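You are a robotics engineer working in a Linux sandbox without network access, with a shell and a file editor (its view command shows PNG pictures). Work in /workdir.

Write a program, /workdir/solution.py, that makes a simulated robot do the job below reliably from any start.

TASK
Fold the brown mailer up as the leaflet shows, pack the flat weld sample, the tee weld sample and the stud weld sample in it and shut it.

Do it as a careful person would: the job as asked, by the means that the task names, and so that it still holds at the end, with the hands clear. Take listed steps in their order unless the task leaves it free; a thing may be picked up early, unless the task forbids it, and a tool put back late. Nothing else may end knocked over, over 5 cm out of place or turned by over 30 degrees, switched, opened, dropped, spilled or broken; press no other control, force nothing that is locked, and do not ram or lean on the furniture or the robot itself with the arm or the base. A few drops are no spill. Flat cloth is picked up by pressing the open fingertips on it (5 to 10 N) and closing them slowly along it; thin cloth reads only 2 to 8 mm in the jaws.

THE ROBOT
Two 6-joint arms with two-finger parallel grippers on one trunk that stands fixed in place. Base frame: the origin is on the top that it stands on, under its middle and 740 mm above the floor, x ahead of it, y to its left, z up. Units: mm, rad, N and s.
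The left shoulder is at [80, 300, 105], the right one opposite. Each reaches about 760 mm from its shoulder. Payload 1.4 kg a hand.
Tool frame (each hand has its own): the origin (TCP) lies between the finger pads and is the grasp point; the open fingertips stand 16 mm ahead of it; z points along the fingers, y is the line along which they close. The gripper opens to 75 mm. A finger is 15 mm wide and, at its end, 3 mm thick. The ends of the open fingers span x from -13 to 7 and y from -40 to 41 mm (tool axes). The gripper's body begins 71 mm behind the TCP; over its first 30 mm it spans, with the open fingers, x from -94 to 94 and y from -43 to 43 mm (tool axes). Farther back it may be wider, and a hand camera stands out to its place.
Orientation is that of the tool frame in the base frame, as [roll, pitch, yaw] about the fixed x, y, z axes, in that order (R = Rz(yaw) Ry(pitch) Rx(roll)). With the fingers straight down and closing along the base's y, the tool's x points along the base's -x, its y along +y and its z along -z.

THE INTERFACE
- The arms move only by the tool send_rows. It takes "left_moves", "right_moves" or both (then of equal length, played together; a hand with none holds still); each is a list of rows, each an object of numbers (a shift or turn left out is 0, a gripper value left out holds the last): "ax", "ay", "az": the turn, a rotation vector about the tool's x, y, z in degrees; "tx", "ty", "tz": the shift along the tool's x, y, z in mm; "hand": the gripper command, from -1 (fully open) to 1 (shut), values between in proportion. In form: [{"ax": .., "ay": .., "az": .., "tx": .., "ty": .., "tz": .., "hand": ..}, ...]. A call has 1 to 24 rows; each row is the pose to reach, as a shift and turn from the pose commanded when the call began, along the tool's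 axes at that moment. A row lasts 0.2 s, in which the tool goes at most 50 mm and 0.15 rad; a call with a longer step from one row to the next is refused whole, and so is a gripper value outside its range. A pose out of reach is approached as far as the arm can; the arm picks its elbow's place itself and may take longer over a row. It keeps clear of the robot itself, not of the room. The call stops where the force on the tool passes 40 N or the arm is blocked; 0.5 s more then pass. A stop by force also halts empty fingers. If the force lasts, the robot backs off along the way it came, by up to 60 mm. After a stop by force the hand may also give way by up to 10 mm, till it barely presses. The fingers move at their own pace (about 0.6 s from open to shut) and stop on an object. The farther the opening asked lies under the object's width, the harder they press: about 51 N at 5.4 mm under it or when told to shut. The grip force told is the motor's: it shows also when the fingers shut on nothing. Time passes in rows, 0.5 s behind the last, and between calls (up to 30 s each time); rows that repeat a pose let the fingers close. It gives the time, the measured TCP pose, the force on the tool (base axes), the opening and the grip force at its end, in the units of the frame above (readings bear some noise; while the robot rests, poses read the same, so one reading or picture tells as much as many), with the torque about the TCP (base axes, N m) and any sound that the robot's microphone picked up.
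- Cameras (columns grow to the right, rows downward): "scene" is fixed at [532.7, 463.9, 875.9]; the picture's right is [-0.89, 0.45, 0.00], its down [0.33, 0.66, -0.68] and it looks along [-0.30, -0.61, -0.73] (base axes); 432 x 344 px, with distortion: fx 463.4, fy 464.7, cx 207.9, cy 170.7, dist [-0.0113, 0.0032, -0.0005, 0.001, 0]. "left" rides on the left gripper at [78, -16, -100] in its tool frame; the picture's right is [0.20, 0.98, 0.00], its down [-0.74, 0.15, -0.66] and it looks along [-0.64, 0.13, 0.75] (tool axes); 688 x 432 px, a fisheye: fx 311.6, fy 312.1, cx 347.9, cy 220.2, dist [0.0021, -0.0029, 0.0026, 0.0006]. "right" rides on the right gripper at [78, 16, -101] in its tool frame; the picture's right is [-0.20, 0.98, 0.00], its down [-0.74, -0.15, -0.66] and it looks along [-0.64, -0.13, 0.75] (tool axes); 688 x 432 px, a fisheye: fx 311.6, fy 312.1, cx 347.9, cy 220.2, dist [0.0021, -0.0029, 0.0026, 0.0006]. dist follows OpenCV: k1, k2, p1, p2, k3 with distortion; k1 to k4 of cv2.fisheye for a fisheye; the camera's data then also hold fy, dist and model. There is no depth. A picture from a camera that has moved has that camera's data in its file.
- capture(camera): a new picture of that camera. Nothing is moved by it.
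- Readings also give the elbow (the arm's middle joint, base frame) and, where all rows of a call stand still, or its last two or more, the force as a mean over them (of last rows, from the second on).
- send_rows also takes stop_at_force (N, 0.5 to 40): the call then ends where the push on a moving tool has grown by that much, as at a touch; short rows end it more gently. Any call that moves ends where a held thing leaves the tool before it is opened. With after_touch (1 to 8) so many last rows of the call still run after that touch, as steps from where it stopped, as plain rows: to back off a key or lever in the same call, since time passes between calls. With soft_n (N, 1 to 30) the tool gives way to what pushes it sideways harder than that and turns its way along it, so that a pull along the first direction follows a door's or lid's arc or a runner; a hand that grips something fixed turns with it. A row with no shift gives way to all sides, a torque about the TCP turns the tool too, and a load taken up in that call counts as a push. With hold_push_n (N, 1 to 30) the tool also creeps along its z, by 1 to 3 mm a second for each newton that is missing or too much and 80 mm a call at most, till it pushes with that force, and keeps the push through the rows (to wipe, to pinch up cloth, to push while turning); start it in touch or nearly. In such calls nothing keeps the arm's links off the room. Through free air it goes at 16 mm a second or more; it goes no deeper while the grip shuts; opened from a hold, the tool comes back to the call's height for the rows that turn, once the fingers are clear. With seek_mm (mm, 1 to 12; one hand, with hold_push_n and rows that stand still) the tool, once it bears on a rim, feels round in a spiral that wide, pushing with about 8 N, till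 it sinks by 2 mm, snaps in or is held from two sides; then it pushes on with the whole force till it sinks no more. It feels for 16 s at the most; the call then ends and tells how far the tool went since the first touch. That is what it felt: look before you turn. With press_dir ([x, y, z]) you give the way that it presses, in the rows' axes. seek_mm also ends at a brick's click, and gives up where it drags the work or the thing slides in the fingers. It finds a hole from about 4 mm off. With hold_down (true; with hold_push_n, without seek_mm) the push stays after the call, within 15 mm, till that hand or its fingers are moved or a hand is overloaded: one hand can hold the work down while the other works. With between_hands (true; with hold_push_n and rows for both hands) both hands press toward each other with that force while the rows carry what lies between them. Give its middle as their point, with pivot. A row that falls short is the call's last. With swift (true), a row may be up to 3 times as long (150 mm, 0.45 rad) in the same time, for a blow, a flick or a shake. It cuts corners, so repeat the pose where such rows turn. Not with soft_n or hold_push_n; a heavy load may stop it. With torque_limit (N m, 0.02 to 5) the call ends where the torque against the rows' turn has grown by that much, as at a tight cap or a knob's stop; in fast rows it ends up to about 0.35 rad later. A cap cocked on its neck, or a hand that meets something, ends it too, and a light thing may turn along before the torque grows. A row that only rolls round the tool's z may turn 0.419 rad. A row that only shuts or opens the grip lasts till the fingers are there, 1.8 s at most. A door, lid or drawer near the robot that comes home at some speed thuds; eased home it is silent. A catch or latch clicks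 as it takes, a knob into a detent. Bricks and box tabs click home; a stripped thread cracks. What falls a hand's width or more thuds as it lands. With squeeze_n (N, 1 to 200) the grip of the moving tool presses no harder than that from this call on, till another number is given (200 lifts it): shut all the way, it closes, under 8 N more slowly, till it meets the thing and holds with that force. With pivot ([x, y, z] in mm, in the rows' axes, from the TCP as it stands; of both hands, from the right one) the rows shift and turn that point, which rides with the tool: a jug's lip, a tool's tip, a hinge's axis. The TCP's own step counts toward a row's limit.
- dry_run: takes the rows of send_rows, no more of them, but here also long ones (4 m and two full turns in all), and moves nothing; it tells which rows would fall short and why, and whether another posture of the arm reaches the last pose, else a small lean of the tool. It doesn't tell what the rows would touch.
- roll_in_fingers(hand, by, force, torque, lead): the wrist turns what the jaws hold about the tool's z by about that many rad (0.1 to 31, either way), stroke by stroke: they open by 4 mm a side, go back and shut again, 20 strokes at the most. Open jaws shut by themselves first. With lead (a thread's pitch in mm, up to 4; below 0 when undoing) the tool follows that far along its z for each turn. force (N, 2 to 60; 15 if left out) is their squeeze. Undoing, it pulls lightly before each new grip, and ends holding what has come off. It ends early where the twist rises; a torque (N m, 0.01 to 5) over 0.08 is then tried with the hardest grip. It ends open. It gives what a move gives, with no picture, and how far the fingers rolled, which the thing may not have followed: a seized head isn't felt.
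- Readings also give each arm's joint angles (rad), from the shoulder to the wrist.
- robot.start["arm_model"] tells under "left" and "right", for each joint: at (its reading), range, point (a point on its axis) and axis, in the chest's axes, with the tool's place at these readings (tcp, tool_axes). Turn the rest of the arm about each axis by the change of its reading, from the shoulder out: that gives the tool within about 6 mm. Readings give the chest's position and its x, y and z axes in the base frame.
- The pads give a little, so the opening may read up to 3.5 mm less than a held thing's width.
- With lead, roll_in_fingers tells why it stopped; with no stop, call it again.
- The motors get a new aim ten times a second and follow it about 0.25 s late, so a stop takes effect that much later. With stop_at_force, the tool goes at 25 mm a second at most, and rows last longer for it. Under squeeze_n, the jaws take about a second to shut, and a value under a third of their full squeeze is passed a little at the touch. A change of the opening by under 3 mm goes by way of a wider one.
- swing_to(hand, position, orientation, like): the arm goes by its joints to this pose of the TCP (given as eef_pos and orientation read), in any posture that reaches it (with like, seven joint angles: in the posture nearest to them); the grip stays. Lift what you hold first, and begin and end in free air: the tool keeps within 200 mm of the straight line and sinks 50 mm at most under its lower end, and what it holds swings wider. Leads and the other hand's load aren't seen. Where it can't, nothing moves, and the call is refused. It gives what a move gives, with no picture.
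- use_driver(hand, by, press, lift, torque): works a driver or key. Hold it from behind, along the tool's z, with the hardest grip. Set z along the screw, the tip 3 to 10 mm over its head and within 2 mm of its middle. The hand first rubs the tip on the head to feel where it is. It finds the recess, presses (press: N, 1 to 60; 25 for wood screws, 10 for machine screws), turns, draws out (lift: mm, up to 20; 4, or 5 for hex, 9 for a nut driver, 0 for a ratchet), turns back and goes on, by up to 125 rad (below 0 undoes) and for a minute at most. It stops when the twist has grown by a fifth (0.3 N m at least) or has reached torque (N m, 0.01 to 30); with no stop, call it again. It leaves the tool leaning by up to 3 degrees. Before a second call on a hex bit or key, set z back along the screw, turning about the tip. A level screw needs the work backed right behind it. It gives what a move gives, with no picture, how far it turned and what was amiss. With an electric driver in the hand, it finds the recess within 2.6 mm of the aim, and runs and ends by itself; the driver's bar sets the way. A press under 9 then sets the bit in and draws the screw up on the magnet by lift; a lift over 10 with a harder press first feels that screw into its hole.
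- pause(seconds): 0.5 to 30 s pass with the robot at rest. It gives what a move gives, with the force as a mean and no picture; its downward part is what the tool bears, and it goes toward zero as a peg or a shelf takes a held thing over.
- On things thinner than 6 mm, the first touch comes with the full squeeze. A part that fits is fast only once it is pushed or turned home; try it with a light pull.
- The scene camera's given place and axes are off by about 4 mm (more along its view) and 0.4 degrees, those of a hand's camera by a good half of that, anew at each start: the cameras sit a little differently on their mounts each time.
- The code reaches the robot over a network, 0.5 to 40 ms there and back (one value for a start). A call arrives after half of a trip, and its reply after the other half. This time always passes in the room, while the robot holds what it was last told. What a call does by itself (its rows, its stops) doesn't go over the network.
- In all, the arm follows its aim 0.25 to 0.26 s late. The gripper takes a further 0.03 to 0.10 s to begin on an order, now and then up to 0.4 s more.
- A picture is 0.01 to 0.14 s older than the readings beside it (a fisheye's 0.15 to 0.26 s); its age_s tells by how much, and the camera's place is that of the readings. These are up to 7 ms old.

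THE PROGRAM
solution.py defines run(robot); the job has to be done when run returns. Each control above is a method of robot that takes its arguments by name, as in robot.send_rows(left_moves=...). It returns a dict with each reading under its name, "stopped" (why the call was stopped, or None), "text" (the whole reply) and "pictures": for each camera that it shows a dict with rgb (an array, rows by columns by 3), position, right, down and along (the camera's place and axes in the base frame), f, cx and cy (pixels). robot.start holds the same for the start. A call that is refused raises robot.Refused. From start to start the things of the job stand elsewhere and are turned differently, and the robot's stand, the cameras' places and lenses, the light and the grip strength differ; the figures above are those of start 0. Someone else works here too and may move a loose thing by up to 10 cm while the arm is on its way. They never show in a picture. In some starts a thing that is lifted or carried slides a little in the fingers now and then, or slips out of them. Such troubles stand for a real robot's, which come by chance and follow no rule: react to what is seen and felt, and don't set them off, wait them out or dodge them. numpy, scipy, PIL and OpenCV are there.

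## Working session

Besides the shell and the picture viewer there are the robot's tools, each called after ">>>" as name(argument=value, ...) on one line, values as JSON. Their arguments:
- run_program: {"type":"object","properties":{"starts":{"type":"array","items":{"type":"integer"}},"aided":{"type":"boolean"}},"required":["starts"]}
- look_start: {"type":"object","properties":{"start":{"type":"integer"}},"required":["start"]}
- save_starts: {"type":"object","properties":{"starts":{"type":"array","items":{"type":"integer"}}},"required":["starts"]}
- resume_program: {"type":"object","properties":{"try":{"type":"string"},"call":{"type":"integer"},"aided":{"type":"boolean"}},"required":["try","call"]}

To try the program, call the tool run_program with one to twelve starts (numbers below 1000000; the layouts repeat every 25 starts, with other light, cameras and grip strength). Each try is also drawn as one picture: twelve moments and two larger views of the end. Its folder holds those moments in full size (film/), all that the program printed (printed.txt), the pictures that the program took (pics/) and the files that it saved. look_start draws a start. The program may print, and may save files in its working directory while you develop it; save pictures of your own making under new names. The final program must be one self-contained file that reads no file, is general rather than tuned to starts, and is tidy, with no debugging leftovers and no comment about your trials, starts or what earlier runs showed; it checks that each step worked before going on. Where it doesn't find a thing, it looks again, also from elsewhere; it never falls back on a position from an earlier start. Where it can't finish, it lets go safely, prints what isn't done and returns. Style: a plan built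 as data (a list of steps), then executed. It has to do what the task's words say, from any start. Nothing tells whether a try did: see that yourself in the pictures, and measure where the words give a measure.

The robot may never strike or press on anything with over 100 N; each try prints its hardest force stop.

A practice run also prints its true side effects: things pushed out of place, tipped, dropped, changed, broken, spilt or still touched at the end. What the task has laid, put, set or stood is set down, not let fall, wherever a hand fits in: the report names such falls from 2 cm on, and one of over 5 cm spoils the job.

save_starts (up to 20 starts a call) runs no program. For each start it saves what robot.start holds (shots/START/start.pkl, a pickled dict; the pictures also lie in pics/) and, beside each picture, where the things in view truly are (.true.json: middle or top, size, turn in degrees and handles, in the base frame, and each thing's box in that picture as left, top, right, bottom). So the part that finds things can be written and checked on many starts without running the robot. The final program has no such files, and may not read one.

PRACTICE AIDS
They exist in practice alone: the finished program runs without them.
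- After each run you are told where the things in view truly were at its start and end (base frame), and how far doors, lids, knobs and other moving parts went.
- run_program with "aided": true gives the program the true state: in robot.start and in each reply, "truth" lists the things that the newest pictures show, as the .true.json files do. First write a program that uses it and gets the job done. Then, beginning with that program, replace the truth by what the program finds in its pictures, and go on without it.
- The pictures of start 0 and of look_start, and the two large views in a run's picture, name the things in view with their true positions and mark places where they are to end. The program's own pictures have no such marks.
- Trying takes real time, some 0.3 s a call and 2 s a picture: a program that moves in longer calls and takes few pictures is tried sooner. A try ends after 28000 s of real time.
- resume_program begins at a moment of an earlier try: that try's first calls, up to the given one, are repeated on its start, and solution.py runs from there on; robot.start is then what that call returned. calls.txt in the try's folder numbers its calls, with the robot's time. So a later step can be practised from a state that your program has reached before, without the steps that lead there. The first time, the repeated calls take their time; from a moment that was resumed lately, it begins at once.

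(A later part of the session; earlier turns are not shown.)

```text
truly, at the start (base frame, mm): brown mailer middle [223.0, -222.0, 2.0], turned 63.0 degrees; flat weld sample middle [294.0, 95.0, 9.0], turned -63.0 degrees; brown mailer inside top [219.0, -220.0, 3.0], turned 63.0 degrees; tee weld sample middle [208.0, 31.0, 9.0], turned 153.0 degrees; stud weld sample middle [87.0, -75.0, 14.0], turned 94.0 degrees; brown mailer front wall middle [296.0, -258.0, 2.0], turned to -0.0 degrees (shut 90.0, open 0.0); brown mailer right front ear middle [343.0, -162.0, 2.0], turned to -0.0 degrees (shut 90.0, open 0.0); brown mailer left front ear middle [247.0, -354.0, 2.0], turned to -0.0 degrees (shut 90.0, open 0.0); brown mailer right outer wall middle [276.0, -115.0, 2.0], turned to 0.0 degrees (shut 90.0, open 0.0); brown mailer left outer wall middle [170.0, -328.0, 2.0], turned to -0.0 degrees (shut 90.0, open 0.0); brown mailer right wall top middle [291.0, -85.0, 2.0], turned to -0.0 degrees (shut 90.0, open 0.0); brown mailer left wall top middle [154.0, -359.0, 2.0], turned to -0.0 degrees (shut 90.0, open 0.0); brown mailer right inner wall middle [306.0, -56.0, 2.0], turned to -0.0 degrees (shut 90.0, open 0.0); brown mailer back wall middle [149.0, -185.0, 2.0], turned to -0.0 degrees (shut 90.0, open 0.0); brown mailer left inner wall middle [140.0, -388.0, 2.0], turned to -0.0 degrees (shut 90.0, open 0.0); brown mailer right back ear middle [199.0, -90.0, 2.0], turned to 0.0 degrees (shut 90.0, open 0.0)
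truly, at the end (base frame, mm): brown mailer middle [283.0, 18.0, 1.0], turned -60.0 degrees; flat weld sample middle [295.0, 45.0, 12.0], turned -57.0 degrees; tee weld sample middle [283.0, -24.0, 12.0], turned -150.0 degrees; stud weld sample middle [253.0, 28.0, 13.0], turned 124.0 degrees; brown mailer left wall top middle [240.0, 92.0, 62.0], turned to 90.8 degrees (shut 90.0, open 0.0); brown mailer left lid wing middle [247.0, 87.0, 67.0], turned to 88.3 degrees (shut 90.0, open 0.0); brown mailer left outer wall middle [238.0, 95.0, 32.0], turned to 89.5 degrees (shut 90.0, open 0.0); brown mailer right wall top middle [325.0, -56.0, 62.0], turned to 89.6 degrees (shut 90.0, open 0.0); brown mailer right outer wall middle [327.0, -58.0, 32.0], turned to 89.5 degrees (shut 90.0, open 0.0); brown mailer right inner wall middle [323.0, -52.0, 33.0], turned to 89.7 degrees (shut 90.0, open 0.0); brown mailer back wall middle [330.0, 46.0, 32.0], turned to 83.6 degrees (shut 90.0, open 0.0); brown mailer lid middle [295.0, 26.0, 86.0], turned to 67.7 degrees (shut 90.0, open 0.0); brown mailer right back ear middle [353.0, -39.0, 33.0], turned to 89.4 degrees (shut 90.0, open 0.0); brown mailer tuck flap middle [248.0, -2.0, 85.0], turned to 94.4 degrees (shut 90.0, open 0.0); brown mailer front wall middle [237.0, -8.0, 32.0], turned to 87.1 degrees (shut 90.0, open 0.0)
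truly, parts that move: brown mailer front wall turns from 90 (shut) to 0 (open) degrees: -0 at the start, -0 to 146.4 on the way, 87.1 at the end; brown mailer right front ear turns from 90 (shut) to 0 (open) degrees: -0 at the start, -23 to 151.5 on the way, 89.4 at the end; brown mailer left front ear turns from 90 (shut) to 0 (open) degrees: -0 at the start, -23 to 152.3 on the way, 89.4 at the end; brown mailer right outer wall turns from 90 (shut) to 0 (open) degrees: 0 at the start, -0.2 to 90.5 on the way, 89.5 at the end; brown mailer left outer wall turns from 90 (shut) to 0 (open) degrees: -0 at the start, -0.2 to 90.7 on the way, 89.5 at the end; brown mailer right wall top turns from 90 (shut) to 0 (open) degrees: -0 at the start, -2.6 to 93.7 on the way, 89.6 at the end; brown mailer left wall top turns from 90 (shut) to 0 (open) degrees: -0 at the start, -2.5 to 94.5 on the way, 90.8 at the end; brown mailer right inner wall turns from 90 (shut) to 0 (open) degrees: -0 at the start, -0.1 to 126.1 on the way, 89.7 at the end

start 5: the program ran to its end; ended at 1466 s after 811 calls; force stops 0; side effects: none; picture: runs/065_start5/film.png
truly, at the start (base frame, mm): brown mailer middle [223.0, 132.0, 2.0], turned 87.0 degrees; flat weld sample middle [232.0, 581.0, 9.0], turned -152.0 degrees; brown mailer inside top [219.0, 133.0, 3.0], turned 87.0 degrees; stud weld sample middle [51.0, 667.0, 11.0], turned 157.0 degrees; brown mailer right front ear middle [310.0, 235.0, 2.0], turned to -0.0 degrees (shut 90.0, open 0.0); brown mailer right inner wall middle [234.0, 318.0, 2.0], turned to -0.0 degrees (shut 90.0, open 0.0); brown mailer right wall top middle [232.0, 285.0, 2.0], turned to -0.0 degrees (shut 90.0, open 0.0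); brown mailer right outer wall middle [230.0, 251.0, 2.0], turned to -0.0 degrees (shut 90.0, open 0.0); brown mailer front wall middle [305.0, 127.0, 2.0], turned to 0.0 degrees (shut 90.0, open 0.0); brown mailer right back ear middle [149.0, 245.0, 2.0], turned to 0.0 degrees (shut 90.0, open 0.0); brown mailer left front ear middle [297.0, 20.0, 2.0], turned to -0.0 degrees (shut 90.0, open 0.0); brown mailer back wall middle [141.0, 137.0, 2.0], turned to -0.0 degrees (shut 90.0, open 0.0); brown mailer left inner wall middle [212.0, -53.0, 2.0], turned to -0.0 degrees (shut 90.0, open 0.0); brown mailer left wall top middle [214.0, -20.0, 2.0], turned to -0.0 degrees (shut 90.0, open 0.0); brown mailer right lid wing middle [67.0, 241.0, 2.0], turned to 0.0 degrees (shut 90.0, open 0.0); brown mailer left outer wall middle [216.0, 14.0, 2.0], turned to -0.0 degrees (shut 90.0, open 0.0)
truly, at the end (base frame, mm): brown mailer middle [239.0, -1.0, 1.0], turned -74.0 degrees; flat weld sample middle [263.0, 17.0, 12.0], turned 105.0 degrees; brown mailer inside top [243.0, 1.0, 3.0], turned -74.0 degrees; tee weld sample middle [210.0, 34.0, 12.0], turned 16.0 degrees; stud weld sample middle [230.0, -27.0, 13.0], turned -75.0 degrees; brown mailer right wall top middle [262.0, -83.0, 62.0], turned to 90.9 degrees (shut 90.0, open 0.0); brown mailer right outer wall middle [263.0, -86.0, 32.0], turned to 89.5 degrees (shut 90.0, open 0.0); brown mailer left back ear middle [244.0, 89.0, 30.0], turned to 89.4 degrees (shut 90.0, open 0.0); brown mailer right inner wall middle [261.0, -79.0, 33.0], turned to 88.4 degrees (shut 90.0, open 0.0); brown mailer left wall top middle [216.0, 81.0, 62.0], turned to 90.6 degrees (shut 90.0, open 0.0); brown mailer right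 lid wing middle [261.0, -73.0, 38.0], turned to 94.6 degrees (shut 90.0, open 0.0); brown mailer left outer wall middle [215.0, 85.0, 32.0], turned to 89.5 degrees (shut 90.0, open 0.0); brown mailer left inner wall middle [217.0, 78.0, 33.0], turned to 88.8 degrees (shut 90.0, open 0.0); brown mailer left lid wing middle [220.0, 72.0, 38.0], turned to 94.4 degrees (shut 90.0, open 0.0); brown mailer back wall middle [288.0, 13.0, 32.0], turned to 90.6 degrees (shut 90.0, open 0.0); brown mailer lid middle [240.0, 0.0, 61.0], turned to 91.4 degrees (shut 90.0, open 0.0)
truly, parts that move: brown mailer right front ear turns from 90 (shut) to 0 (open) degrees: -0 at the start, -27.8 to 151.9 on the way, 89.4 at the end; brown mailer right inner wall turns from 90 (shut) to 0 (open) degrees: -0 at the start, -0 to 109.4 on the way, 88.4 at the end; brown mailer right wall top turns from 90 (shut) to 0 (open) degrees: -0 at the start, -2.9 to 96.1 on the way, 90.9 at the end; brown mailer right outer wall turns from 90 (shut) to 0 (open) degrees: -0 at the start, -0.2 to 90.5 on the way, 89.5 at the end; brown mailer front wall turns from 90 (shut) to 0 (open) degrees: 0 at the start, 0 to 148.3 on the way, 89.8 at the end; brown mailer right back ear turns from 90 (shut) to 0 (open) degrees: 0 at the start, 0 to 150.3 on the way, 89.4 at the end; brown mailer left front ear turns from 90 (shut) to 0 (open) degrees: -0 at the start, -27.8 to 152.9 on the way, 89.4 at the end; brown mailer back wall turns from 90 (shut) to 0 (open) degrees: -0 at the start, -0.2 to 91.3 on the way, 90.6 at the end

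start 12: the program ran to its end; ended at 1618 s after 922 calls; force stops 0; side effects: none; picture: runs/065_start12/film.png
truly, at the start (base frame, mm): brown mailer middle [176.0, -178.0, 2.0], turned 82.0 degrees; flat weld sample middle [379.0, -15.0, 9.0], turned 112.0 degrees; brown mailer inside top [172.0, -178.0, 3.0], turned 82.0 degrees; tee weld sample middle [337.0, 97.0, 9.0], turned -83.0 degrees; stud weld sample middle [108.0, 84.0, 11.0], turned -141.0 degrees; brown mailer left front ear middle [241.0, -296.0, 2.0], turned to -0.0 degrees (shut 90.0, open 0.0); brown mailer front wall middle [256.0, -189.0, 2.0], turned to 0.0 degrees (shut 90.0, open 0.0); brown mailer left outer wall middle [159.0, -296.0, 2.0], turned to -0.0 degrees (shut 90.0, open 0.0); brown mailer left wall top middle [155.0, -330.0, 2.0], turned to -0.0 degrees (shut 90.0, open 0.0); brown mailer right front ear middle [270.0, -83.0, 2.0], turned to -0.0 degrees (shut 90.0, open 0.0); brown mailer left inner wall middle [150.0, -362.0, 2.0], turned to -0.0 degrees (shut 90.0, open 0.0); brown mailer right outer wall middle [192.0, -60.0, 2.0], turned to -0.0 degrees (shut 90.0, open 0.0); brown mailer left back ear middle [81.0, -274.0, 2.0], turned to 0.0 degrees (shut 90.0, open 0.0); brown mailer back wall middle [94.0, -167.0, 2.0], turned to -0.0 degrees (shut 90.0, open 0.0); brown mailer right wall top middle [196.0, -27.0, 2.0], turned to -0.0 degrees (shut 90.0, open 0.0); brown mailer right inner wall middle [201.0, 6.0, 2.0], turned to -0.0 degrees (shut 90.0, open 0.0)
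truly, at the end (base frame, mm): brown mailer middle [216.0, -11.0, 1.0], turned -80.0 degrees; flat weld sample middle [245.0, 2.0, 12.0], turned 99.0 degrees; tee weld sample middle [195.0, 33.0, 12.0], turned -171.0 degrees; stud weld sample middle [205.0, -36.0, 13.0], turned -82.0 degrees; brown mailer right wall top middle [231.0, -95.0, 63.0], turned to 88.9 degrees (shut 90.0, open 0.0); brown mailer right outer wall middle [231.0, -98.0, 32.0], turned to 89.5 degrees (shut 90.0, open 0.0); brown mailer right inner wall middle [230.0, -91.0, 33.0], turned to 90.4 degrees (shut 90.0, open 0.0); brown mailer left back ear middle [229.0, 78.0, 30.0], turned to 89.5 degrees (shut 90.0, open 0.0); brown mailer left wall top middle [201.0, 73.0, 63.0], turned to 89.1 degrees (shut 90.0, open 0.0); brown mailer left outer wall middle [200.0, 76.0, 32.0], turned to 89.5 degrees (shut 90.0, open 0.0); brown mailer left inner wall middle [202.0, 69.0, 33.0], turned to 90.2 degrees (shut 90.0, open 0.0); brown mailer left lid wing middle [201.0, 64.0, 45.0], turned to 92.2 degrees (shut 90.0, open 0.0); brown mailer lid middle [217.0, -11.0, 67.0], turned to 83.9 degrees (shut 90.0, open 0.0); brown mailer back wall middle [266.0, -2.0, 32.0], turned to 90.9 degrees (shut 90.0, open 0.0); brown mailer tuck flap middle [168.0, -19.0, 44.0], turned to 95.1 degrees (shut 90.0, open 0.0); brown mailer front wall middle [165.0, -20.0, 32.0], turned to 89.1 degrees (shut 90.0, open 0.0)
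truly, parts that move: brown mailer left front ear turns from 90 (shut) to 0 (open) degrees: -0 at the start, -27.8 to 151.4 on the way, 89.4 at the end; brown mailer front wall turns from 90 (shut) to 0 (open) degrees: 0 at the start, 0 to 148.4 on the way, 89.1 at the end; brown mailer left outer wall turns from 90 (shut) to 0 (open) degrees: -0 at the start, -0.2 to 90.5 on the way, 89.5 at the end; brown mailer left wall top turns from 90 (shut) to 0 (open) degrees: -0 at the start, -3 to 93.7 on the way, 89.1 at the end; brown mailer right front ear turns from 90 (shut) to 0 (open) degrees: -0 at the start, -27.8 to 152.4 on the way, 89.4 at the end; brown mailer left inner wall turns from 90 (shut) to 0 (open) degrees: -0 at the start, -0 to 108.5 on the way, 90.2 at the end; brown mailer right outer wall turns from 90 (shut) to 0 (open) degrees: -0 at the start, -0.3 to 90.6 on the way, 89.5 at the end; brown mailer left back ear turns from 90 (shut) to 0 (open) degrees: 0 at the start, 0 to 150.8 on the way, 89.5 at the end

start 17: the program ran to its end; ended at 1595 s after 900 calls; force stops 0; side effects: none; picture: runs/065_start17/film.png
truly, at the start (base frame, mm): brown mailer middle [256.0, -336.0, 2.0], turned 120.0 degrees; flat weld sample middle [315.0, -97.0, 9.0], turned -74.0 degrees; brown mailer inside top [253.0, -338.0, 3.0], turned 120.0 degrees; tee weld sample middle [296.0, 118.0, 9.0], turned 104.0 degrees; stud weld sample middle [235.0, 6.0, 11.0], turned -33.0 degrees; brown mailer front wall middle [327.0, -295.0, 2.0], turned to 0.0 degrees (shut 90.0, open 0.0); brown mailer left front ear middle [380.0, -389.0, 2.0], turned to -0.0 degrees (shut 90.0, open 0.0); brown mailer right front ear middle [272.0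, -203.0, 2.0], turned to -0.0 degrees (shut 90.0, open 0.0); brown mailer left outer wall middle [316.0, -439.0, 2.0], turned to -0.0 degrees (shut 90.0, open 0.0); brown mailer left wall top middle [333.0, -468.0, 2.0], turned to -0.0 degrees (shut 90.0, open 0.0); brown mailer left inner wall middle [349.0, -497.0, 2.0], turned to -0.0 degrees (shut 90.0, open 0.0); brown mailer right outer wall middle [196.0, -233.0, 2.0], turned to -0.0 degrees (shut 90.0, open 0.0); brown mailer back wall middle [185.0, -377.0, 2.0], turned to -0.0 degrees (shut 90.0, open 0.0); brown mailer left back ear middle [240.0, -469.0, 2.0], turned to 0.0 degrees (shut 90.0, open 0.0); brown mailer right wall top middle [179.0, -204.0, 2.0], turned to -0.0 degrees (shut 90.0, open 0.0); brown mailer right inner wall middle [163.0, -175.0, 2.0], turned to -0.0 degrees (shut 90.0, open 0.0)
truly, at the end (base frame, mm): brown mailer middle [242.0, -2.0, 1.0], turned -73.0 degrees; flat weld sample middle [270.0, -5.0, 12.0], turned 109.0 degrees; brown mailer inside top [246.0, -1.0, 3.0], turned -73.0 degrees; tee weld sample middle [211.0, 31.0, 12.0], turned 18.0 degrees; stud weld sample middle [232.0, -29.0, 13.0], turned -72.0 degrees; brown mailer right wall top middle [267.0, -84.0, 62.0], turned to 90.3 degrees (shut 90.0, open 0.0); brown mailer right outer wall middle [268.0, -87.0, 32.0], turned to 89.5 degrees (shut 90.0, open 0.0); brown mailer right inner wall middle [266.0, -80.0, 33.0], turned to 89.0 degrees (shut 90.0, open 0.0); brown mailer left wall top middle [217.0, 79.0, 62.0], turned to 90.7 degrees (shut 90.0, open 0.0); brown mailer left outer wall middle [216.0, 82.0, 32.0], turned to 89.5 degrees (shut 90.0, open 0.0); brown mailer left inner wall middle [218.0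, 76.0, 33.0], turned to 88.7 degrees (shut 90.0, open 0.0); brown mailer left lid wing middle [223.0, 71.0, 38.0], turned to 93.2 degrees (shut 90.0, open 0.0); brown mailer back wall middle [292.0, 13.0, 32.0], turned to 89.1 degrees (shut 90.0, open 0.0); brown mailer lid middle [244.0, -2.0, 60.0], turned to 93.6 degrees (shut 90.0, open 0.0); brown mailer tuck flap middle [196.0, -16.0, 31.0], turned to 85.7 degrees (shut 90.0, open 0.0); brown mailer front wall middle [192.0, -17.0, 32.0], turned to 89.3 degrees (shut 90.0, open 0.0)
truly, parts that move: brown mailer front wall turns from 90 (shut) to 0 (open) degrees: 0 at the start, 0 to 148.6 on the way, 89.3 at the end; brown mailer left front ear turns from 90 (shut) to 0 (open) degrees: -0 at the start, -27.9 to 152.7 on the way, 89.4 at the end; brown mailer right front ear turns from 90 (shut) to 0 (open) degrees: -0 at the start, -27.9 to 151.5 on the way, 89.4 at the end; brown mailer left outer wall turns from 90 (shut) to 0 (open) degrees: -0 at the start, -0.2 to 90.5 on the way, 89.5 at the end; brown mailer left wall top turns from 90 (shut) to 0 (open) degrees: -0 at the start, -2.6 to 98.7 on the way, 90.7 at the end; brown mailer left inner wall turns from 90 (shut) to 0 (open) degrees: -0 at the start, -0 to 111.3 on the way, 88.7 at the end; brown mailer right outer wall turns from 90 (shut) to 0 (open) degrees: -0 at the start, -2 to 90.6 on the way, 89.5 at the end; brown mailer back wall turns from 90 (shut) to 0 (open) degrees: -0 at the start, -0.2 to 91.3 on the way, 89.1 at the end
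```

```bash
cd /workdir; for s in 2 3 13 20 24 15 21 0 1 5 12 17; do echo "--- $s"; grep -E "Trying|Working|Not done|heard no|CRASH|GAVE" runs/065_start$s/log.txt | cut -c1-130| uniq -c; done; cat /tmp/pr4.py; cat /tmp/pr2.py; cat /tmp/sh.py
```

```text
--- 2
      1 Trying to fold the back wall and one side: the side doesn't stay rolled in.
      3 Trying to fold the back wall and one side: the mailer isn't where it was.
      1 == 914 GAVE UP 14 t=1638
--- 3
      3 Trying to shut the lid: the lid has sprung open.
--- 13
      1 Trying to clear the tee sample away: the tee sample isn't in the left hand.
--- 20
      1 Trying to fold the back wall and one side: the side doesn't stay rolled in.
      3 Trying to fold the back wall and one side: the mailer isn't where it was.
      1 == 816 GAVE UP 14 t=1520
--- 24
      2 Trying to clear the flat sample away: the flat sample isn't to be seen.
      4 Trying to clear the stud sample away: the stud sample isn't in the left hand.
      1 == 399 GAVE UP 5 t=655
--- 15
      1 Trying to fold the other side: the side doesn't stay rolled in.
      1 TROUBLE CRASH Traceback (most recent call last):
      1 == 1228 GAVE UP 15 t=2087
--- 21
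      4 Trying to clear the stud sample away: there is no free place for the stud sample.
      1 == 393 GAVE UP 5 t=651
--- 0
      1 Trying to fold the back wall and one side: the side doesn't stay rolled in.
      3 Trying to fold the back wall and one side: the mailer isn't where it was.
      1 == 900 GAVE UP 14 t=1668
--- 1
      1 Trying to pack the stud sample: the stud sample isn't in the right hand.
      1 Trying to shut the lid: the lid has sprung open.
--- 5
--- 12
      1 Trying to clear the flat sample away: the flat sample isn't in the left hand.
      1 Trying to clear the tee sample away: the tee sample isn't in the left hand.
--- 17
import re,glob,sys
for d in sorted(glob.glob('/workdir/runs/%s_start*'%sys.argv[1]),key=lambda s:int(s.split('start')[1])):
    L=[re.sub(r' +',' ',l.rstrip()) for l in open(d+'/log.txt')]
    idx=[i for i,l in enumerate(L) if l.startswith('--') and 'roll_in' in l]
    for i in idx[:3]:
        blk=L[i-16:i]
        if not any('w0.0' in l and re.search(r'top.=',l) for l in blk): continue
        out=[]
        for l in blk:
            m=re.search(r' e (\S+) F (\S+)',l); t=re.search(r'top.=(-?\d+)',l); e=re.findall(r'[bf]e.=\d+',l)
            if t: out.append((m.group(1) if m else 'w')+'>'+t.group(1)+(str(e).replace("'",'') if e else ''))
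        lk=[l for l in blk if 'look' in l][-1]
        print(d.split('start')[-1],L[i].split()[1],' '.join(out),'|',' '.join(re.findall(r' s-?\d+| d \S+',lk)))
import re,glob,sys
for s in sys.argv[2:]:
    d='/workdir/runs/%s_start%s'%(sys.argv[1],s)
    L=[re.sub(r' +',' ',l.rstrip()) for l in open(d+'/log.txt')]
    idx=[i for i,l in enumerate(L) if l.startswith('--') and 'roll_in' in l]
    seen=set()
    for i in idx:
        blk=[]
        for l in L[i+1:]:
            blk.append(l)
            if 'look' in l: break
        h=[l.split()[1] for l in blk if re.match(r'\d+ [lr] ',l)][0]
        if h in seen: continue
        seen.add(h)
        print('##',s,h)
        go=False
        for l in blk:
            m=re.match(r'\d+ [lr] (\S+) e (\S+) F (\S+) w([\d.]+)/(\d+) ?(.*)',l)
            if m:
                g=list(map(int,m[1].split(','))); e=list(map(int,m[2].split(','))); F=m[3].split(',')
                if g[2]<=31: go=True
                ch=' '.join(re.findall(r'(?:top|inner|outer).=\S+',m[6])).replace('top','t').replace('inner','i').replace('outer','o').replace('-=','').replace('+=','')
                if go and (ch or int(m[5])>3): print('[x%d y%d z%d F%s w%s/%s %s]'%(abs(g[0]+e[0]),g[1]+e[1],g[2]+e[2],F[2],m[4],m[5],ch),end=' ')
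                if go and 13<float(m[4])<16.5 and int(m[5])<3 and g[2]<12: print()
            elif 'click' in l: print('CLICK',end=' ')
        print()
import sys,re
run=sys.argv[1]
for s in sys.argv[2:]:
    L=open(f'runs/{run}_start{s}/log.txt').read().split('\n')
    i=[k for k,l in enumerate(L) if 'lower_lid' in l and l.startswith('--')]
    if not i: continue
    print('----',s)
    k=i[0]
    while k<len(L) and not (L[k].startswith('==') or L[k].startswith('Trying')):
        l=re.sub(' +',' ',L[k]); k+=1
        if l.startswith('#') or l.startswith('--') or not re.search('=',l): continue
        print(l[:130])
```

```bash
cd /workdir; python3 /tmp/pr4.py 064; echo; python3 /tmp/pr4.py 065
```

```text
2 681 -3,7,4>1 1,0,-1>6 1,-1,-2>11 2,-1,-3>28[be-=97, fe-=102] 2,-2,-2>46[fe-=106] 3,-2,-3>78 2,-2,-2>82 2,-3,-3>86 -1,9,-2>51 |  s51  d -1,-1,-1
2 777 -1,4,4>0 -2,0,0>6 -2,-1,-1>10 -3,-2,-1>24[be+=93, fe+=96] -4,-3,-1>45 -4,-3,-2>73 -4,-3,-2>84 -3,-3,-2>88 0,9,2>52 |  s91  d -2,1,0
3 500 1,4,2>2 -8,5,-1>-2 -1,2,-1>1 2,0,0>3 3,-1,-1>9 3,-2,-1>20 3,-2,-1>33 4,-2,-2>74 3,-2,-2>81 3,-3,-2>87 1,5,-2>51 |  s61  d -2,1,-1
3 605 1,5,5>1 7,7,3>-2[be+=86] 2,7,4>1 -1,1,0>6 -1,0,-1>12[be+=91] -2,-1,-2>28[be+=94, fe+=99] -2,-1,-2>46[fe+=102] -3,-1,-2>78 -2,-1,-2>83 -2,-2,-2>87 1,10,0>52 |  s112  d 1,-1,0
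7 442 0,-1,0>1 1,-1,-1>6 2,-2,-1>13[be-=91] 2,-2,-2>27[be-=94, fe-=95] 3,-3,-3>70[fe-=97] 2,-3,-3>78 2,-3,-2>83 2,-4,-2>88 -1,6,-2>52 |  s69  d -2,1,-1
7 542 0,2,2>6 3,2,1>-3 0,2,3>0 -2,1,0>5 -2,1,-1>11 -2,0,-1>20[be+=94, fe+=98] -3,0,-2>44[fe+=101] -3,0,-2>74 -3,-1,-2>83 -3,-1,-2>87 0,10,1>51 |  s94  d -1,2,0
9 562 -1,3,2>5 -7,3,0>-2 -2,3,1>0 1,0,0>6 2,0,-1>11 2,-1,-2>30 2,-1,-2>50 2,-2,-3>78 2,-2,-2>84 2,-2,-2>88 1,9,-1>52 |  s97  d -2,0,0
9 657 1,3,2>-0 -1,1,1>3 -2,1,0>9 -1,0,-1>15[be+=93, fe+=96] -2,0,0>33[fe+=101] -3,0,-2>73 -3,0,-1>82 -2,0,-2>87[fe+=98] 0,6,2>52 |  s94  d -1,-1,0
13 496 -9,3,-2>-2 0,0,-2>1 2,0,-1>6 2,-1,-1>9 3,-2,-2>25[be-=94, fe-=96] 3,-2,-2>45[fe-=98] 3,-2,-2>76 3,-2,-2>82 3,-3,-3>88 2,5,-1>52 |  s74  d -1,1,-1
13 588 5,5,3>-2 1,5,4>0 -1,0,0>5 -2,0,-1>12[be+=92, fe+=93] -2,-1,-2>28[be+=95, fe+=100] -3,-1,-2>51[fe+=104] -3,-1,-3>77 -2,-1,-2>83 -2,-1,-2>87 3,11,2>52 |  s96  d 0,0,-1
15 458 0,5,-1>8 0,2,-3>-3 3,0,0>1 -1,-2,-2>6[be+=78] -2,-6,-4>9[be-=100, fe-=107] -3,-6,-3>13[be-=103, fe-=111] -4,-7,-2>15 w>11 1,4,0>2 |  s27  d -1,1,-1
16 516 0,4,2>6 -5,4,0>-3 -1,4,2>0 1,-1,-1>7 2,-2,-2>13[be-=93] 3,-2,-3>32[be-=105, fe-=95] 4,-3,-4>70[be-=108] 3,-2,-3>78 2,-3,-2>82 2,-4,-3>84 w>87[be-=104] 2,6,-1>50[fe-=91] |  s91  d -1,1,0
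16 606 2,3,2>-3 -1,3,4>0 0,2,0>5 -2,1,-1>11[be+=104, fe+=104] -3,1,-1>22[be+=111, fe+=112] -4,1,-2>48[be+=114, fe+=115] -4,1,-2>74 -3,1,-1>78 -3,1,-1>82 0,8,1>48 |  s95  d 0,1,-1
19 451 0,4,-1>10 2,3,-4>-3 5,0,0>1 1,1,1>4 2,0,-1>11 3,0,-2>22 2,-1,-2>41 3,-1,-3>74 3,-1,-2>82 3,-1,-2>87 1,8,0>51 |  s90  d -2,0,-1
19 540 0,3,-1>9 -3,4,-3>-3[be+=88] -4,1,1>1 0,-1,0>6[be+=90] -2,-2,-2>13 -2,-2,-2>29[be+=93, fe+=95] -3,-3,-2>51 -2,-3,-3>75 -2,-3,-2>83 -2,-3,-2>88 0,7,0>52 |  s78  d -1,-1,0
20 443 -1,-1,-3>10 -1,6,-4>-3 0,4,-2>1 0,0,-2>10 1,0,-3>22 2,-1,-4>52 2,-1,-5>75 0,-1,-4>79 0,-2,-4>83 -1,-3,-6>87 2,6,-4>51 |  s91  d -1,0,0
20 534 0,4,2>4 3,4,0>-3 0,4,3>0 -1,2,1>3 -1,1,-1>7 -1,1,-1>15[be+=92, fe+=93] -1,1,-1>31[fe+=97] -1,1,0>47 -2,1,-1>79 -2,1,-2>86 1,9,1>51 |  s98  d 0,-2,0
21 477 0,1,2>5 -4,1,1>-3 -1,0,2>1 1,1,0>4 2,1,-1>10 3,0,-2>25 3,0,-2>43 3,0,-3>76 3,0,-2>83 3,-1,-2>87 -1,8,-1>52 |  s79  d -2,0,0
21 568 -1,4,3>4 2,6,1>-3 0,4,3>0 -1,2,0>7 -2,1,0>13[be+=92, fe+=94] -2,1,-1>30[be+=96, fe+=103] -3,1,-2>59[fe+=107] -3,1,-2>77 -2,0,-1>83 -2,0,-1>86 w>89[fe+=104] -1,5,2>52 |  s113  d 0,0,0
23 503 0,1,2>4 -6,1,-1>-2 1,0,3>-0 3,1,1>4 4,0,0>9 4,0,-1>22 4,0,-1>44 5,0,-2>75 4,0,-1>83 4,0,-1>87 1,6,1>52 |  s73  d -1,0,0
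23 591 0,2,2>3 5,2,0>-3 1,1,2>0 -2,2,2>3 -3,2,0>9 -3,1,0>14[be+=93, fe+=95] -3,1,0>36[fe+=99] -3,1,0>54 -4,1,-1>84 -4,1,-1>89 -1,8,1>52 |  s64  d 0,0,0
24 499 0,2,0>10 3,0,-3>-3 4,-4,1>1 3,-1,-1>8 4,-2,-1>13[be-=93] 4,-3,-3>32[be-=98] 5,-3,-3>58 4,-3,-3>76 4,-4,-2>82 4,-4,-2>87 0,8,-2>51 |  s97  d -2,0,-1
24 592 1,3,2>0 -2,1,0>4 -2,1,-1>9[be+=94, fe+=94] -3,1,-1>14[be+=109, fe+=110] -3,0,-1>30[be+=112, fe+=113] -4,1,-1>60 -4,1,-1>77[be+=108, fe+=109] -4,1,-1>81 w>84[be+=103, fe+=104] 0,9,1>48 |  s119  d 0,-1,0

0 498 5,1,3>3 5,1,3>5 8,1,2>12 9,1,1>31 6,1,-3>60[be-=89] 10,-2,-7>57 1,9,0>31 |  s-28  d -2,3,-1
0 576 -1,-1,-3>39 0,1,0>36 1,-1,-2>39 0,-1,-2>37[be-=96, fe-=97] |  s-39  d -1,0,-1
0 655 -2,-3,-3>43 2,0,-2>36 1,-1,-3>39 0,-2,-3>37[be-=96, fe-=98] |  s-43  d -1,0,0
1 523 2,-2,2>0 5,-1,4>2 5,-1,3>5 6,-2,1>9 6,-3,1>15[be-=93, fe-=95] 7,-3,1>32[fe-=99] 7,-3,0>64 8,-3,-1>94[fe-=97] 2,8,1>56 |  s-19  d 0,0,-1
1 613 1,2,1>4 6,3,-1>-3 1,2,1>-0 -5,1,4>2 -5,1,4>5 -9,1,2>12 -9,1,1>30 -6,0,-2>42 0,8,2>20 |  s-17  d -1,-1,0
1 694 4,2,0>42 0,3,1>35[be+=88] -2,-1,1>40 -1,1,-2>36 -3,0,-2>39 6,11,-2>35 |  s-41  d -1,1,0
2 530 8,-2,2>16 7,-4,-3>39 -1,9,1>19 7,-1,3>30 10,-1,1>34 10,-4,-5>38 9,-5,-3>36[be-=91] 1,8,-2>19 |  s25  d -1,-1,0
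2 613 -2,6,0>35[be+=82] 0,-3,-2>38[be-=87] -1,8,-1>35 |  s-43  d 1,-2,0
2 691 0,4,0>35[be-=88] 2,-2,-1>38 3,-6,-3>36[be-=104, fe-=104] |  s-66  d 0,-2,-1
3 521 7,-2,-1>0 6,1,3>5 7,0,3>8 8,-1,2>12 7,-2,1>18 9,-3,-1>55 9,-4,-3>85 8,-15,-4>99 3,9,1>58 |  s-29  d -1,1,-1
3 607 -1,2,4>0 -4,-1,3>6 -6,-1,2>8 -5,-2,1>13[be+=91] -6,-2,1>32[fe+=94] -7,-2,0>67 -8,-2,-1>92 w>94 -1,7,3>55 |  s-3  d 1,0,-1
5 433 0,5,3>3 -7,4,0>-2 -1,4,2>0 6,1,2>4 6,0,2>8 6,0,1>13 6,0,1>33 8,-1,-1>73 7,-1,-2>98 -1,8,-3>58[fe-=89] |  s-76  d -2,-1,0
5 528 -1,4,2>4 3,5,0>-3[be+=86] 0,4,3>0 -5,0,3>5 -8,-1,2>12[be+=91] -8,-2,2>27[fe+=93] -9,-2,1>61 -9,-2,-2>94[fe+=91] 0,10,1>56 |  s-40  d 0,0,-1
12 542 0,2,3>5 -4,1,1>-3 0,1,2>0 6,0,4>5 8,-1,2>12 7,-2,2>20 8,-2,-1>79 10,-10,-6>82 10,-11,-6>84 0,10,1>46 |  s19  d -1,-1,0
12 641 1,4,2>6 6,5,0>-3 2,5,2>0 -5,0,4>5 -7,-1,2>11[be+=91] -6,-1,3>15 -9,-1,1>54[fe+=94] -8,-2,-3>93[fe+=91] -10,-12,-6>81[fe+=89] -1,7,1>46 |  s-28  d 1,1,0
13 519 -3,5,1>-3 1,3,3>0 5,-1,3>6 8,-3,1>13 9,-3,1>36 9,-3,0>61 7,-4,-3>95 9,-12,-5>87 1,6,2>48[fe-=88] |  s-11  d 0,1,-1
13 601 -3,1,2>2 -3,1,3>4 -7,0,2>11 -8,0,1>38[be+=92, fe+=92] -9,0,-1>69[be+=90] -9,-8,-6>72[fe+=89] 2,11,0>42 |  s11  d 0,1,0
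15 482 3,-1,1>-0 6,0,4>2 6,-2,3>5 8,-3,2>7 8,-4,2>13 9,-4,1>40[be-=92] 9,-5,-1>66 8,-5,-3>98 3,6,0>58 |  s-14  d -2,1,0
15 571 1,5,5>0 -3,0,3>2 -3,-1,3>6 -7,-2,1>10 -6,-2,2>14[be+=91] -7,-2,1>43 -5,-4,-3>65[be+=88] -6,-5,-4>63 3,8,1>35 |  s39  d -2,0,0
15 654 -1,2,0>39 0,-2,-2>43 -3,-5,-3>40[fe+=93] |  s-49  d -1,0,0
17 502 6,-1,0>-0 -1,1,-1>6 1,0,-4>-3 3,-3,-1>0 5,1,4>2 4,-1,2>5 6,-1,1>9 6,-2,1>14 6,-3,0>34 7,-3,-1>70 7,-3,-2>98 1,8,0>58 |  s-71  d -1,0,-1
17 597 3,3,1>-3 0,3,2>0 -4,1,4>2 -4,1,4>5 -7,-1,2>12[be+=91] -7,-1,2>19[fe+=93] -8,-1,1>57 -9,-9,-4>79[be+=89, fe+=89] -10,-14,-7>77 0,8,2>44 |  s-25  d 1,0,0
20 418 -3,2,3>2 -7,3,0>-2 -2,0,-5>1 6,1,4>4 9,0,3>8 8,0,2>12 9,0,2>33 6,-1,-3>58 1,7,-2>30 |  s7  d -1,-1,0
20 496 -4,8,-2>44 -1,10,-2>36 1,0,-1>40 5,0,0>38 2,0,-2>40 1,-2,-3>37[be-=95, fe-=96] |  s-51  d 0,-2,0
20 575 -3,0,-3>45 1,5,0>36[fe-=89] 1,-2,-2>40 1,-3,-3>36[fe-=96] |  s-49  d 0,-2,0
```

```bash
cd /workdir; python3 /tmp/pr2.py 065 2 20 0 15 13 5 | cut -c1-700
```

```text
## 2 l
[x64 y1 z32 F1 w56.0/1 t33 i89] [x67 y3 z24 F1 w47.7/0 t36 i100] [x88 y24 z31 F5 w2.2/57 t40 i126] [x80 y6 z13 F-1 w16.6/4 t43] [x80 y6 z13 F-1 w16.6/4 ] [x88 y25 z31 F6 w2.2/56 t51 i123] [x83 y5 z13 F1 w10.6/7 t55] [x83 y-2 z1 F17 w10.2/5 t59 i120] [x84 y-3 z0 F18 w8.6/53 ] [x83 y2 z5 F5 w8.6/53 ] 
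[x82 y4 z12 F-1 w14.1/0 t54] [x83 y4 z11 F0 w9.0/10 t58] [x83 y-4 z1 F18 w9.3/10 t60] [x85 y-3 z1 F16 w8.6/56 ] [x84 y2 z5 F5 w8.6/57 ] [x84 y3 z6 F6 w14.4/0 t58] 
[x82 y5 z11 F-1 w14.1/0 t54] [x84 y5 z11 F0 w9.0/30 t58] [x85 y-3 z1 F21 w9.0/30 ] [x84 y-2 z1 F21 w9.0/29 ] [x83 y4 z8 F15 w8.6/30 i118] [x83 y3 z5 F6 w14.7/0 t58] 
[x81 y5 z10 F-4 w14.1/1 t55] [x84 y6 z10 F0 w9.3/11 t59 i120] [x84 y-1 z0 F18 w9.3/11 ] [x85 y-2 z0 F19 w8.6/57 t61 i118] [x84 y4 z6 F5 w8.6/56 ] [x83 y5 z6 F6 w14.4/0 t59] 
[x81 y6 z10 F-1 w14.7/1 t55] [x83 y7 z9 F0 w9.6/6 t59 i121] [x84 y-1 z2 F16 w9.6/6 t61] [x85 y0 z2 F16 w8.6/56 ] [x83 y5 z6 F3 w8.6/56 ] [x83 y6 z6 F4 w14.7/0 t57] 
[x82 y7 z10 F-4 w14.1/1 t55] [x84 y7 z10 F0 w9.3/11 t59] [x84 y0 z0 F17 w9.3/9 ] [x84 y0 z0 F18 w8.6/57 t62] [x84 y6 z5 F6 w8.6/56 ] [x85 y7 z5 F7 w14.4/0 t60] 
[x74 y5 z35 F-3 w37.8/0 o86 t42 i97] [x99 y-24 z86 F-4 w37.4/0 o52 t35 i73] 
## 20 l
[x66 y2 z32 F1 w56.0/0 o90 t50 i71] [x68 y5 z23 F-1 w48.3/0 o85 t53 i85] [x81 y6 z13 F0 w16.6/1 o90 t60 i112] [x82 y7 z13 F0 w14.1/1 i115] [x84 y7 z13 F0 w9.3/20 i120] [x87 y0 z3 F26 w9.3/20 ] [x87 y0 z3 F25 w9.0/50 t62 i117] [x86 y6 z11 F15 w8.6/50 ] [x84 y5 z7 F2 w14.7/0 t67 i109] 
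[x82 y4 z11 F-4 w14.1/0 t62 i114] [x83 y3 z11 F-1 w9.3/20 i118] [x86 y-4 z1 F21 w9.0/19 ] [x88 y-3 z1 F22 w8.6/50 t64] [x86 y3 z9 F18 w8.6/50 ] [x83 y2 z5 F10 w15.4/4 i111] [x90 y22 z31 F15 w2.2/50 t61 i114] [x82 y3 z9 F0 w9.0/26 i118] [x86 y-4 z0 F20 w9.0/25 ] [x86 y-4 z0 F20 w9.0/26 ] [x85 y2 z7 F17 w9.0/26 t63] [x85 y3 z5 F12 w14.7/0 i115] 
[x81 y4 z10 F1 w14.4/0 t59] [x82 y4 z10 F0 w9.3/8 i119] [x85 y-3 z0 F19 w9.6/10 t63 i117] [x86 y-3 z-1 F19 w9.0/51 ] [x86 y3 z5 F18 w8.6/51 ] 
[x81 y4 z9 F-3 w14.1/1 t59] [x82 y4 z9 F0 w9.0/23 i119] [x85 y-2 z1 F20 w9.0/22 t62] [x85 y-2 z1 F19 w9.0/22 ] [x85 y4 z7 F16 w9.0/22 i117] 
[x81 y5 z9 F-4 w14.4/0 t59] [x83 y5 z9 F-1 w9.0/17 i119] [x86 y-3 z0 F20 w9.0/18 t62] [x86 y-3 z-1 F20 w8.6/51 i117] [x86 y5 z6 F17 w8.6/50 ] [x85 y5 z5 F13 w14.4/0 i115] 
[x75 y3 z35 F-3 w37.8/1 o85 t44 i95] [x97 y-25 z84 F-3 w37.4/0 o52 t36 i71] 
## 0 l
[x66 y0 z32 F3 w55.7/0 o90 t51 i70] [x68 y3 z23 F1 w48.2/0 o86 t56 i81] [x80 y4 z14 F-1 w17.6/1 o90 t61 i110] [x83 y3 z14 F1 w14.3/1 i115] [x85 y4 z14 F1 w9.2/20 i120] [x89 y-4 z4 F24 w9.0/19 ] [x89 y-3 z4 F24 w8.6/50 i117] [x87 y4 z12 F12 w8.6/50 ] [x86 y-2 z6 F3 w14.5/0 t58] 
[x85 y-2 z9 F0 w9.0/23 i120] [x89 y-9 z1 F20 w9.0/23 t61] [x89 y-9 z1 F19 w8.8/23 ] [x87 y-2 z8 F13 w8.8/23 ] 
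[x84 y-3 z9 F0 w14.5/0 t56] [x85 y-2 z10 F-1 w9.7/6 t60] [x87 y-9 z0 F20 w9.7/6 ] [x88 y-7 z0 F18 w8.8/50 t62] [x85 y-4 z4 F5 w8.8/51 ] 
[x82 y-2 z10 F0 w14.5/0 t56] [x84 y-2 z10 F1 w9.0/23 t58 i121] [x88 y-8 z1 F22 w9.0/23 t60 i119] [x88 y-9 z1 F20 w9.0/22 ] [x86 y-3 z8 F12 w8.8/23 t63 i117] [x86 y-5 z5 F5 w15.0/0 t60] 
[x82 y-3 z10 F0 w14.5/0 t56] [x84 y-2 z10 F-1 w9.5/8 t60 i120] [x88 y-9 z0 F19 w9.5/8 ] [x87 y-8 z0 F18 w8.8/51 t62 i118] [x85 y-4 z5 F4 w8.8/50 ] 
[x83 y-2 z10 F0 w14.3/0 t56] [x84 y-1 z10 F0 w9.2/10 t60 i120] [x87 y-8 z1 F18 w9.7/8 t62 i118] [x88 y-8 z1 F18 w8.8/50 ] [x85 y-3 z5 F6 w8.8/50 ] 
[x76 y-4 z34 F0 w37.8/0 o86 t43 i96] [x101 y-32 z84 F-3 w37.6/0 o52 t36 i72] 
## 15 l
[x66 y4 z29 F1 w54.1/1 t74 i51] [x67 y5 z23 F-1 w47.9/1 t80 i56] [x87 y26 z29 F18 w2.3/55 o90 t71 i104] [x84 y3 z13 F2 w9.9/10 i110] CLICK [x84 y-7 z0 F17 w10.2/7 t83 i97] [x85 y-7 z0 F19 w9.2/55 ] [x85 y0 z5 F4 w9.2/54 ] 

## 15 r
[x64 y1 z33 F0 w54.1/1 t54 i68] [x65 y3 z26 F0 w47.9/1 t60 i74] [x84 y-7 z19 F16 w8.6/55 t68 i103] [x83 y3 z15 F-2 w10.6/10 i112] [x82 y2 z14 F0 w9.6/10 ] [x83 y-8 z1 F14 w9.9/4 ] [x83 y-8 z1 F13 w8.6/54 t70] [x83 y-4 z5 F-2 w8.6/55 ] [x81 y-6 z5 F-1 w14.9/0 t65 i110] 
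[x83 y-5 z11 F-1 w9.2/23 i114] [x83 y-13 z2 F22 w8.9/23 ] [x85 y-13 z2 F22 w8.6/55 t67] [x84 y-6 z9 F12 w8.6/54 i112] [x82 y-9 z7 F2 w14.9/1 t64 i110] 
[x84 y-7 z10 F1 w9.2/21 i115] [x85 y-15 z0 F21 w8.9/20 t67] [x85 y-15 z0 F22 w8.6/54 ] [x84 y-9 z7 F10 w8.6/55 ] [x82 y-11 z5 F2 w14.5/0 i107] 
[x81 y-7 z10 F0 w14.5/1 t64 i110] [x82 y-7 z11 F0 w9.2/18 i115] [x83 y-15 z1 F20 w9.2/18 t66] [x84 y-15 z1 F20 w8.6/55 i113] [x83 y-8 z8 F6 w8.2/54 ] [x82 y-11 z5 F2 w14.5/1 i109] 
[x81 y-8 z10 F-4 w14.2/1 t64] [x83 y-8 z10 F-1 w8.9/28 i116] [x84 y-16 z1 F22 w8.9/28 ] [x84 y-16 z1 F22 w8.9/28 ] [x83 y-10 z8 F9 w8.9/27 ] [x81 y-13 z6 F2 w14.9/1 t64 i111] 
[x82 y-9 z10 F3 w9.2/18 i117] [x81 y-16 z0 F17 w9.2/12 ] [x82 y-16 z0 F18 w8.6/55 ] [x83 y-11 z4 F3 w8.6/55 t65] [x80 y-11 z4 F2 w14.5/0 t63 i111] 
[x73 y-7 z36 F0 w38.0/1 o85 t48 i89] [x92 y-39 z86 F-2 w37.6/0 o52 t39 i69] 
## 13 l
[x66 y0 z31 F0 w56.1/1 o87 t70 i52] [x69 y3 z23 F1 w49.5/5 t77 i58] [x82 y3 z15 F1 w12.2/21 o90 t70 i106] [x84 y3 z14 F0 w9.9/5 i109] CLICK [x84 y-3 z2 F14 w9.9/6 t82 i98] [x84 y-3 z2 F15 w9.2/48 ] [x84 y1 z5 F1 w8.9/47 ] 

## 13 r
[x66 y4 z31 F3 w56.4/0 t60 i60] [x69 y6 z22 F-2 w47.9/1 o86 t67 i70] [x80 y4 z15 F0 w18.5/8 o89 t80 i88] [x83 y-4 z19 F13 w8.9/51 t71 i104] [x81 y4 z15 F4 w14.5/4 ] [x83 y4 z15 F6 w8.6/49 t68 i112] [x83 y5 z15 F2 w8.6/48 ] [x83 y6 z16 F-2 w14.5/0 i105] [x83 y4 z14 F2 w8.9/25 i110] [x84 y-4 z3 F32 w8.9/25 t79 i101] CLICK [x84 y-4 z3 F32 w8.9/50 ] [x84 y3 z10 F18 w9.2/51 ] 

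## 5 l
[x65 y-1 z30 F2 w55.9/0 o89 t71 i52] [x67 y2 z20 F-1 w47.5/0 o87 t76 i63] [x77 y2 z13 F1 w19.7/18 o89 t82 i86] [x78 y2 z12 F0 w16.6/14 t76 i96] [x78 y2 z12 F1 w16.8/7 ] [x84 y2 z12 F0 w8.9/52 t70 i110] [x84 y2 z12 F0 w8.9/53 ] [x82 y2 z12 F0 w14.9/0 t77 i102] [x83 y2 z13 F1 w9.4/18 ] CLICK [x84 y-5 z2 F22 w9.4/18 t82 i99] [x86 y-5 z2 F22 w8.9/53 ] [x84 y0 z9 F9 w8.6/53 ] [x82 y-2 z6 F3 w14.6/0 i96] 

## 5 r
[x66 y3 z32 F-1 w55.9/0 o88 t71 i51] [x68 y5 z24 F1 w48.2/0 t77 i59] [x77 y4 z17 F4 w20.9/22 t87 i78] [x84 y-6 z19 F19 w8.6/53 t71 i105] [x84 y1 z15 F0 w9.4/19 o90 i109] CLICK [x84 y-6 z4 F23 w9.4/19 t81 i99] [x85 y-6 z4 F23 w8.9/52 ] [x85 y0 z12 F10 w8.6/53 ] [x84 y-7 z6 F1 w14.6/0 i97] 
```

```bash
cd /workdir; for s in 3 1 12 13 5 17; do python3 /tmp/sh.py 065 $s; done
```

```text
---- 3
870 r 22,55,151 e -4,1,13 F 5,2,11 w31.1/0 lid=-2 tuck=104 
871 r 31,-13,128 e -13,-6,14 F -2,-3,9 w30.8/0 M254,13,-66 lid=46 tuck=72 tee@39,-22,12/-91/t0 
872 r 31,-13,128 e 4,1,-5 F -1,-1,4 w31.3/1 lid=49 tuck=91 
875 r 29,-35,103 e 5,-5,-6 F 1,4,4 w31.1/0 back=89 lid=67 tuck=76 
876 r 29,-35,103 e 3,-3,-5 F 4,-3,0 w31.1/0 tuck=80 
877 r 29,-35,103 e 2,-2,-3 F 2,-1,1 w31.2/0 lid=64 tuck=83 
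879 r 27,-45,75 e -3,-2,3 F 3,1,4 w31.1/0 lid=76 tuck=81 
882 r 27,-45,75 e -2,0,1 F 2,-4,-1 w31.2/0 front=90 
883 r 24,-66,85 e 5,5,-5 F -1,-3,1 w51.9/0 lid=82 tuck=71 
885 r 23,-73,67 e 0,-9,2 F 8,0,15 w63.8/0 back=91 lid=87 tuck=42 top-=91 
886 r 23,-73,67 e 1,-9,0 F 4,-2,16 w63.8/0 tuck=39 
887 wait tuck=35
888 r 25,-73,75 e -4,-4,4 F 1,2,-2 w63.9/0 lid=84 tuck=54 
889 r 25,-73,165 e -3,5,3 F -1,-2,-2 w63.8/0 lid=54 
---- 1
1084 r 19,55,151 e -4,2,12 F 5,3,12 w31.0/1 lid=-3 tuck=104 
1085 r 26,-17,128 e -10,-5,11 F -1,-1,8 w30.8/0 M266,10,-68 lid=49 tuck=75 tee@36,-21,12/-90/t0 
1086 r 26,-17,128 e 6,1,-7 F 0,3,4 w31.2/1 back=87 tuck=90 
1088 r 26,-17,128 e 4,0,-5 F 0,2,0 w31.2/0 tuck=88 
1089 r 24,-39,103 e 3,-4,-7 F 2,4,4 w31.2/0 back=91 lid=65 tuck=75 
1091 r 24,-39,103 e 1,-2,-3 F 3,-5,0 w31.0/0 lid=62 tuck=80 
1092 r 24,-39,103 e 1,0,-1 F 0,3,2 w31.0/0 tuck=85 
1093 r 23,-49,75 e 0,-1,-3 F 2,4,2 w31.0/0 lid=77 tuck=82 
1094 r 18,-75,85 e 10,15,-9 F 0,-4,0 w52.0/1 M270,11,-66 lid=82 tuck=72 
1097 r 18,-75,85 e 0,-3,-1 F 0,2,0 w52.0/0 lid=79 
1098 r 17,-81,67 e 3,-20,-4 F 1,0,4 w64.0/0 lid=69 tuck=80 
1099 r 17,-81,67 e 9,-21,-12 F 0,2,2 w64.0/0 back=89 lid=65 tuck=86 
1101 r 17,-81,75 e -3,-9,2 F 1,-1,-3 w64.0/0 lid=50 tuck=91 
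1102 r 17,-81,165 e 2,11,-3 F -2,0,-2 w64.0/0 back=84 lid=37 tuck=68 
---- 12
891 r 19,57,151 e -1,-3,0 F 2,6,5 w31.4/0 lid=2 tuck=124 
892 r 19,4,128 e -2,5,1 F 2,5,6 w29.4/3 back=91 lid=22 tuck=129 
893 r 19,9,128 e -1,3,0 F -1,5,2 w29.3/2 M239,-4,-74 lid=20 tuck=133 
894 r 18,-8,103 e 0,-9,-4 F 0,2,3 w34.4/1 M234,-7,-75 lid=51 tuck=126 
895 r 19,-7,103 e 1,-3,-4 F 1,-5,2 w32.2/1 tuck=134 top-=90 
896 r 18,-4,103 e 1,1,-1 F -1,3,2 w32.2/1 M229,-9,-71 lid=42 tuck=140 top+=90 inner+=90 flat@-7,31,12/179/t0 tee@-47,-13,12/-91/t0
897 r 17,-14,75 e 1,1,1 F 0,1,5 w29.9/4 lid=66 tuck=143 
898 r 17,-33,85 e 2,10,-2 F -1,-2,2 w52.4/1 tuck=105 inner-=90 
899 r 18,-28,85 e 1,4,-1 F -1,1,0 w52.6/0 M224,-11,-74 lid=68 
901 r 19,-24,67 e 6,-15,-1 F 7,2,17 w63.4/0 M215,-15,-79 lid=92 tuck=88 
904 r 19,-24,75 e 2,-11,-1 F 2,-2,-2 w63.5/0 lid=87 tuck=93 
905 r 19,-24,165 e -3,4,0 F 1,2,-3 w63.5/0 lid=84 tuck=95 
911 r 25,-58,67 e 6,-11,-4 F 8,1,16 w63.2/0 M216,-11,-80 lid=92 tuck=88 
914 r 25,-58,75 e 0,-3,-3 F 2,1,-3 w63.5/0 lid=88 tuck=92 
915 r 25,-58,165 e -5,5,0 F 1,2,-2 w63.5/0 lid=84 tuck=95 
---- 13
860 r 19,57,151 e -1,-3,3 F 1,4,5 w31.4/0 lid=2 tuck=121 
861 r 19,7,128 e -5,5,4 F 1,3,5 w35.3/0 back=91 lid=17 tuck=124 
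862 r 20,8,128 e -4,4,3 F -1,5,6 w31.7/3 tuck=128 
863 r 20,8,128 e -2,4,2 F -3,6,6 w32.0/3 lid=20 
865 r 16,-12,103 e 1,-10,-5 F -2,5,3 w31.7/3 M237,-6,-73 lid=55 tuck=120 
868 r 11,-19,103 e 9,2,-1 F -1,-6,0 w31.4/1 M244,-7,-69 lid=53 
869 r 11,-19,103 e 6,1,-3 F 2,1,5 w31.4/1 tuck=122 
870 r 10,-30,75 e 6,2,-4 F 1,1,6 w31.4/1 front=88 lid=76 
873 r 11,-30,75 e 2,1,-2 F 3,-3,1 w31.7/2 tuck=120 
874 r 11,-51,85 e 5,8,-6 F -1,-3,0 w52.1/0 lid=80 tuck=97 
878 r 11,-58,67 e 3,-14,-2 F 2,-1,9 w64.0/0 lid=93 tuck=86 
---- 5
787 r 22,56,151 e -1,-2,4 F 2,5,5 w31.2/0 tuck=120 top-=91 
788 r 22,5,128 e -4,3,2 F 2,0,2 w34.6/1 back=91 lid=21 tuck=124 
789 r 21,7,128 e -2,2,2 F -1,4,3 w33.6/4 tuck=126 
790 r 20,9,128 e 0,1,1 F -1,-1,1 w32.2/2 M240,-2,-74 tuck=129 
791 r 21,-12,103 e 0,-4,-1 F -2,4,5 w32.4/3 lid=49 tuck=126 
795 r 21,-22,75 e 0,-3,-4 F 3,0,8 w31.7/1 front=91 lid=74 
797 r 21,-23,75 e 0,-1,-2 F -1,-3,-2 w31.9/1 back=89 
798 r 22,-44,85 e 2,9,-2 F -1,-3,0 w52.3/0 lid=76 tuck=100 
800 r 23,-50,67 e 5,-16,-1 F 7,-1,16 w64.1/0 lid=92 tuck=87 inner+=88 
---- 17
877 r 19,56,151 e -1,-4,3 F 1,2,5 w31.9/0 tuck=119 
878 r 19,4,128 e -2,2,3 F 2,5,6 w30.1/3 back=91 lid=23 tuck=125 
880 r 20,-17,103 e 1,-3,-2 F -3,4,4 w32.2/3 lid=52 tuck=121 
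883 r 19,-27,75 e 1,-4,-3 F -1,2,3 w32.2/3 lid=73 
885 r 20,-27,75 e 1,-1,-4 F 3,-5,4 w31.9/1 lid=75 
887 r 19,-48,85 e 3,7,-3 F -1,-3,0 w52.4/0 back=88 lid=79 tuck=98 
889 r 19,-55,67 e 6,-17,-2 F 7,-1,15 w64.3/0 lid=94 tuck=86 
891 wait inner-=89
```

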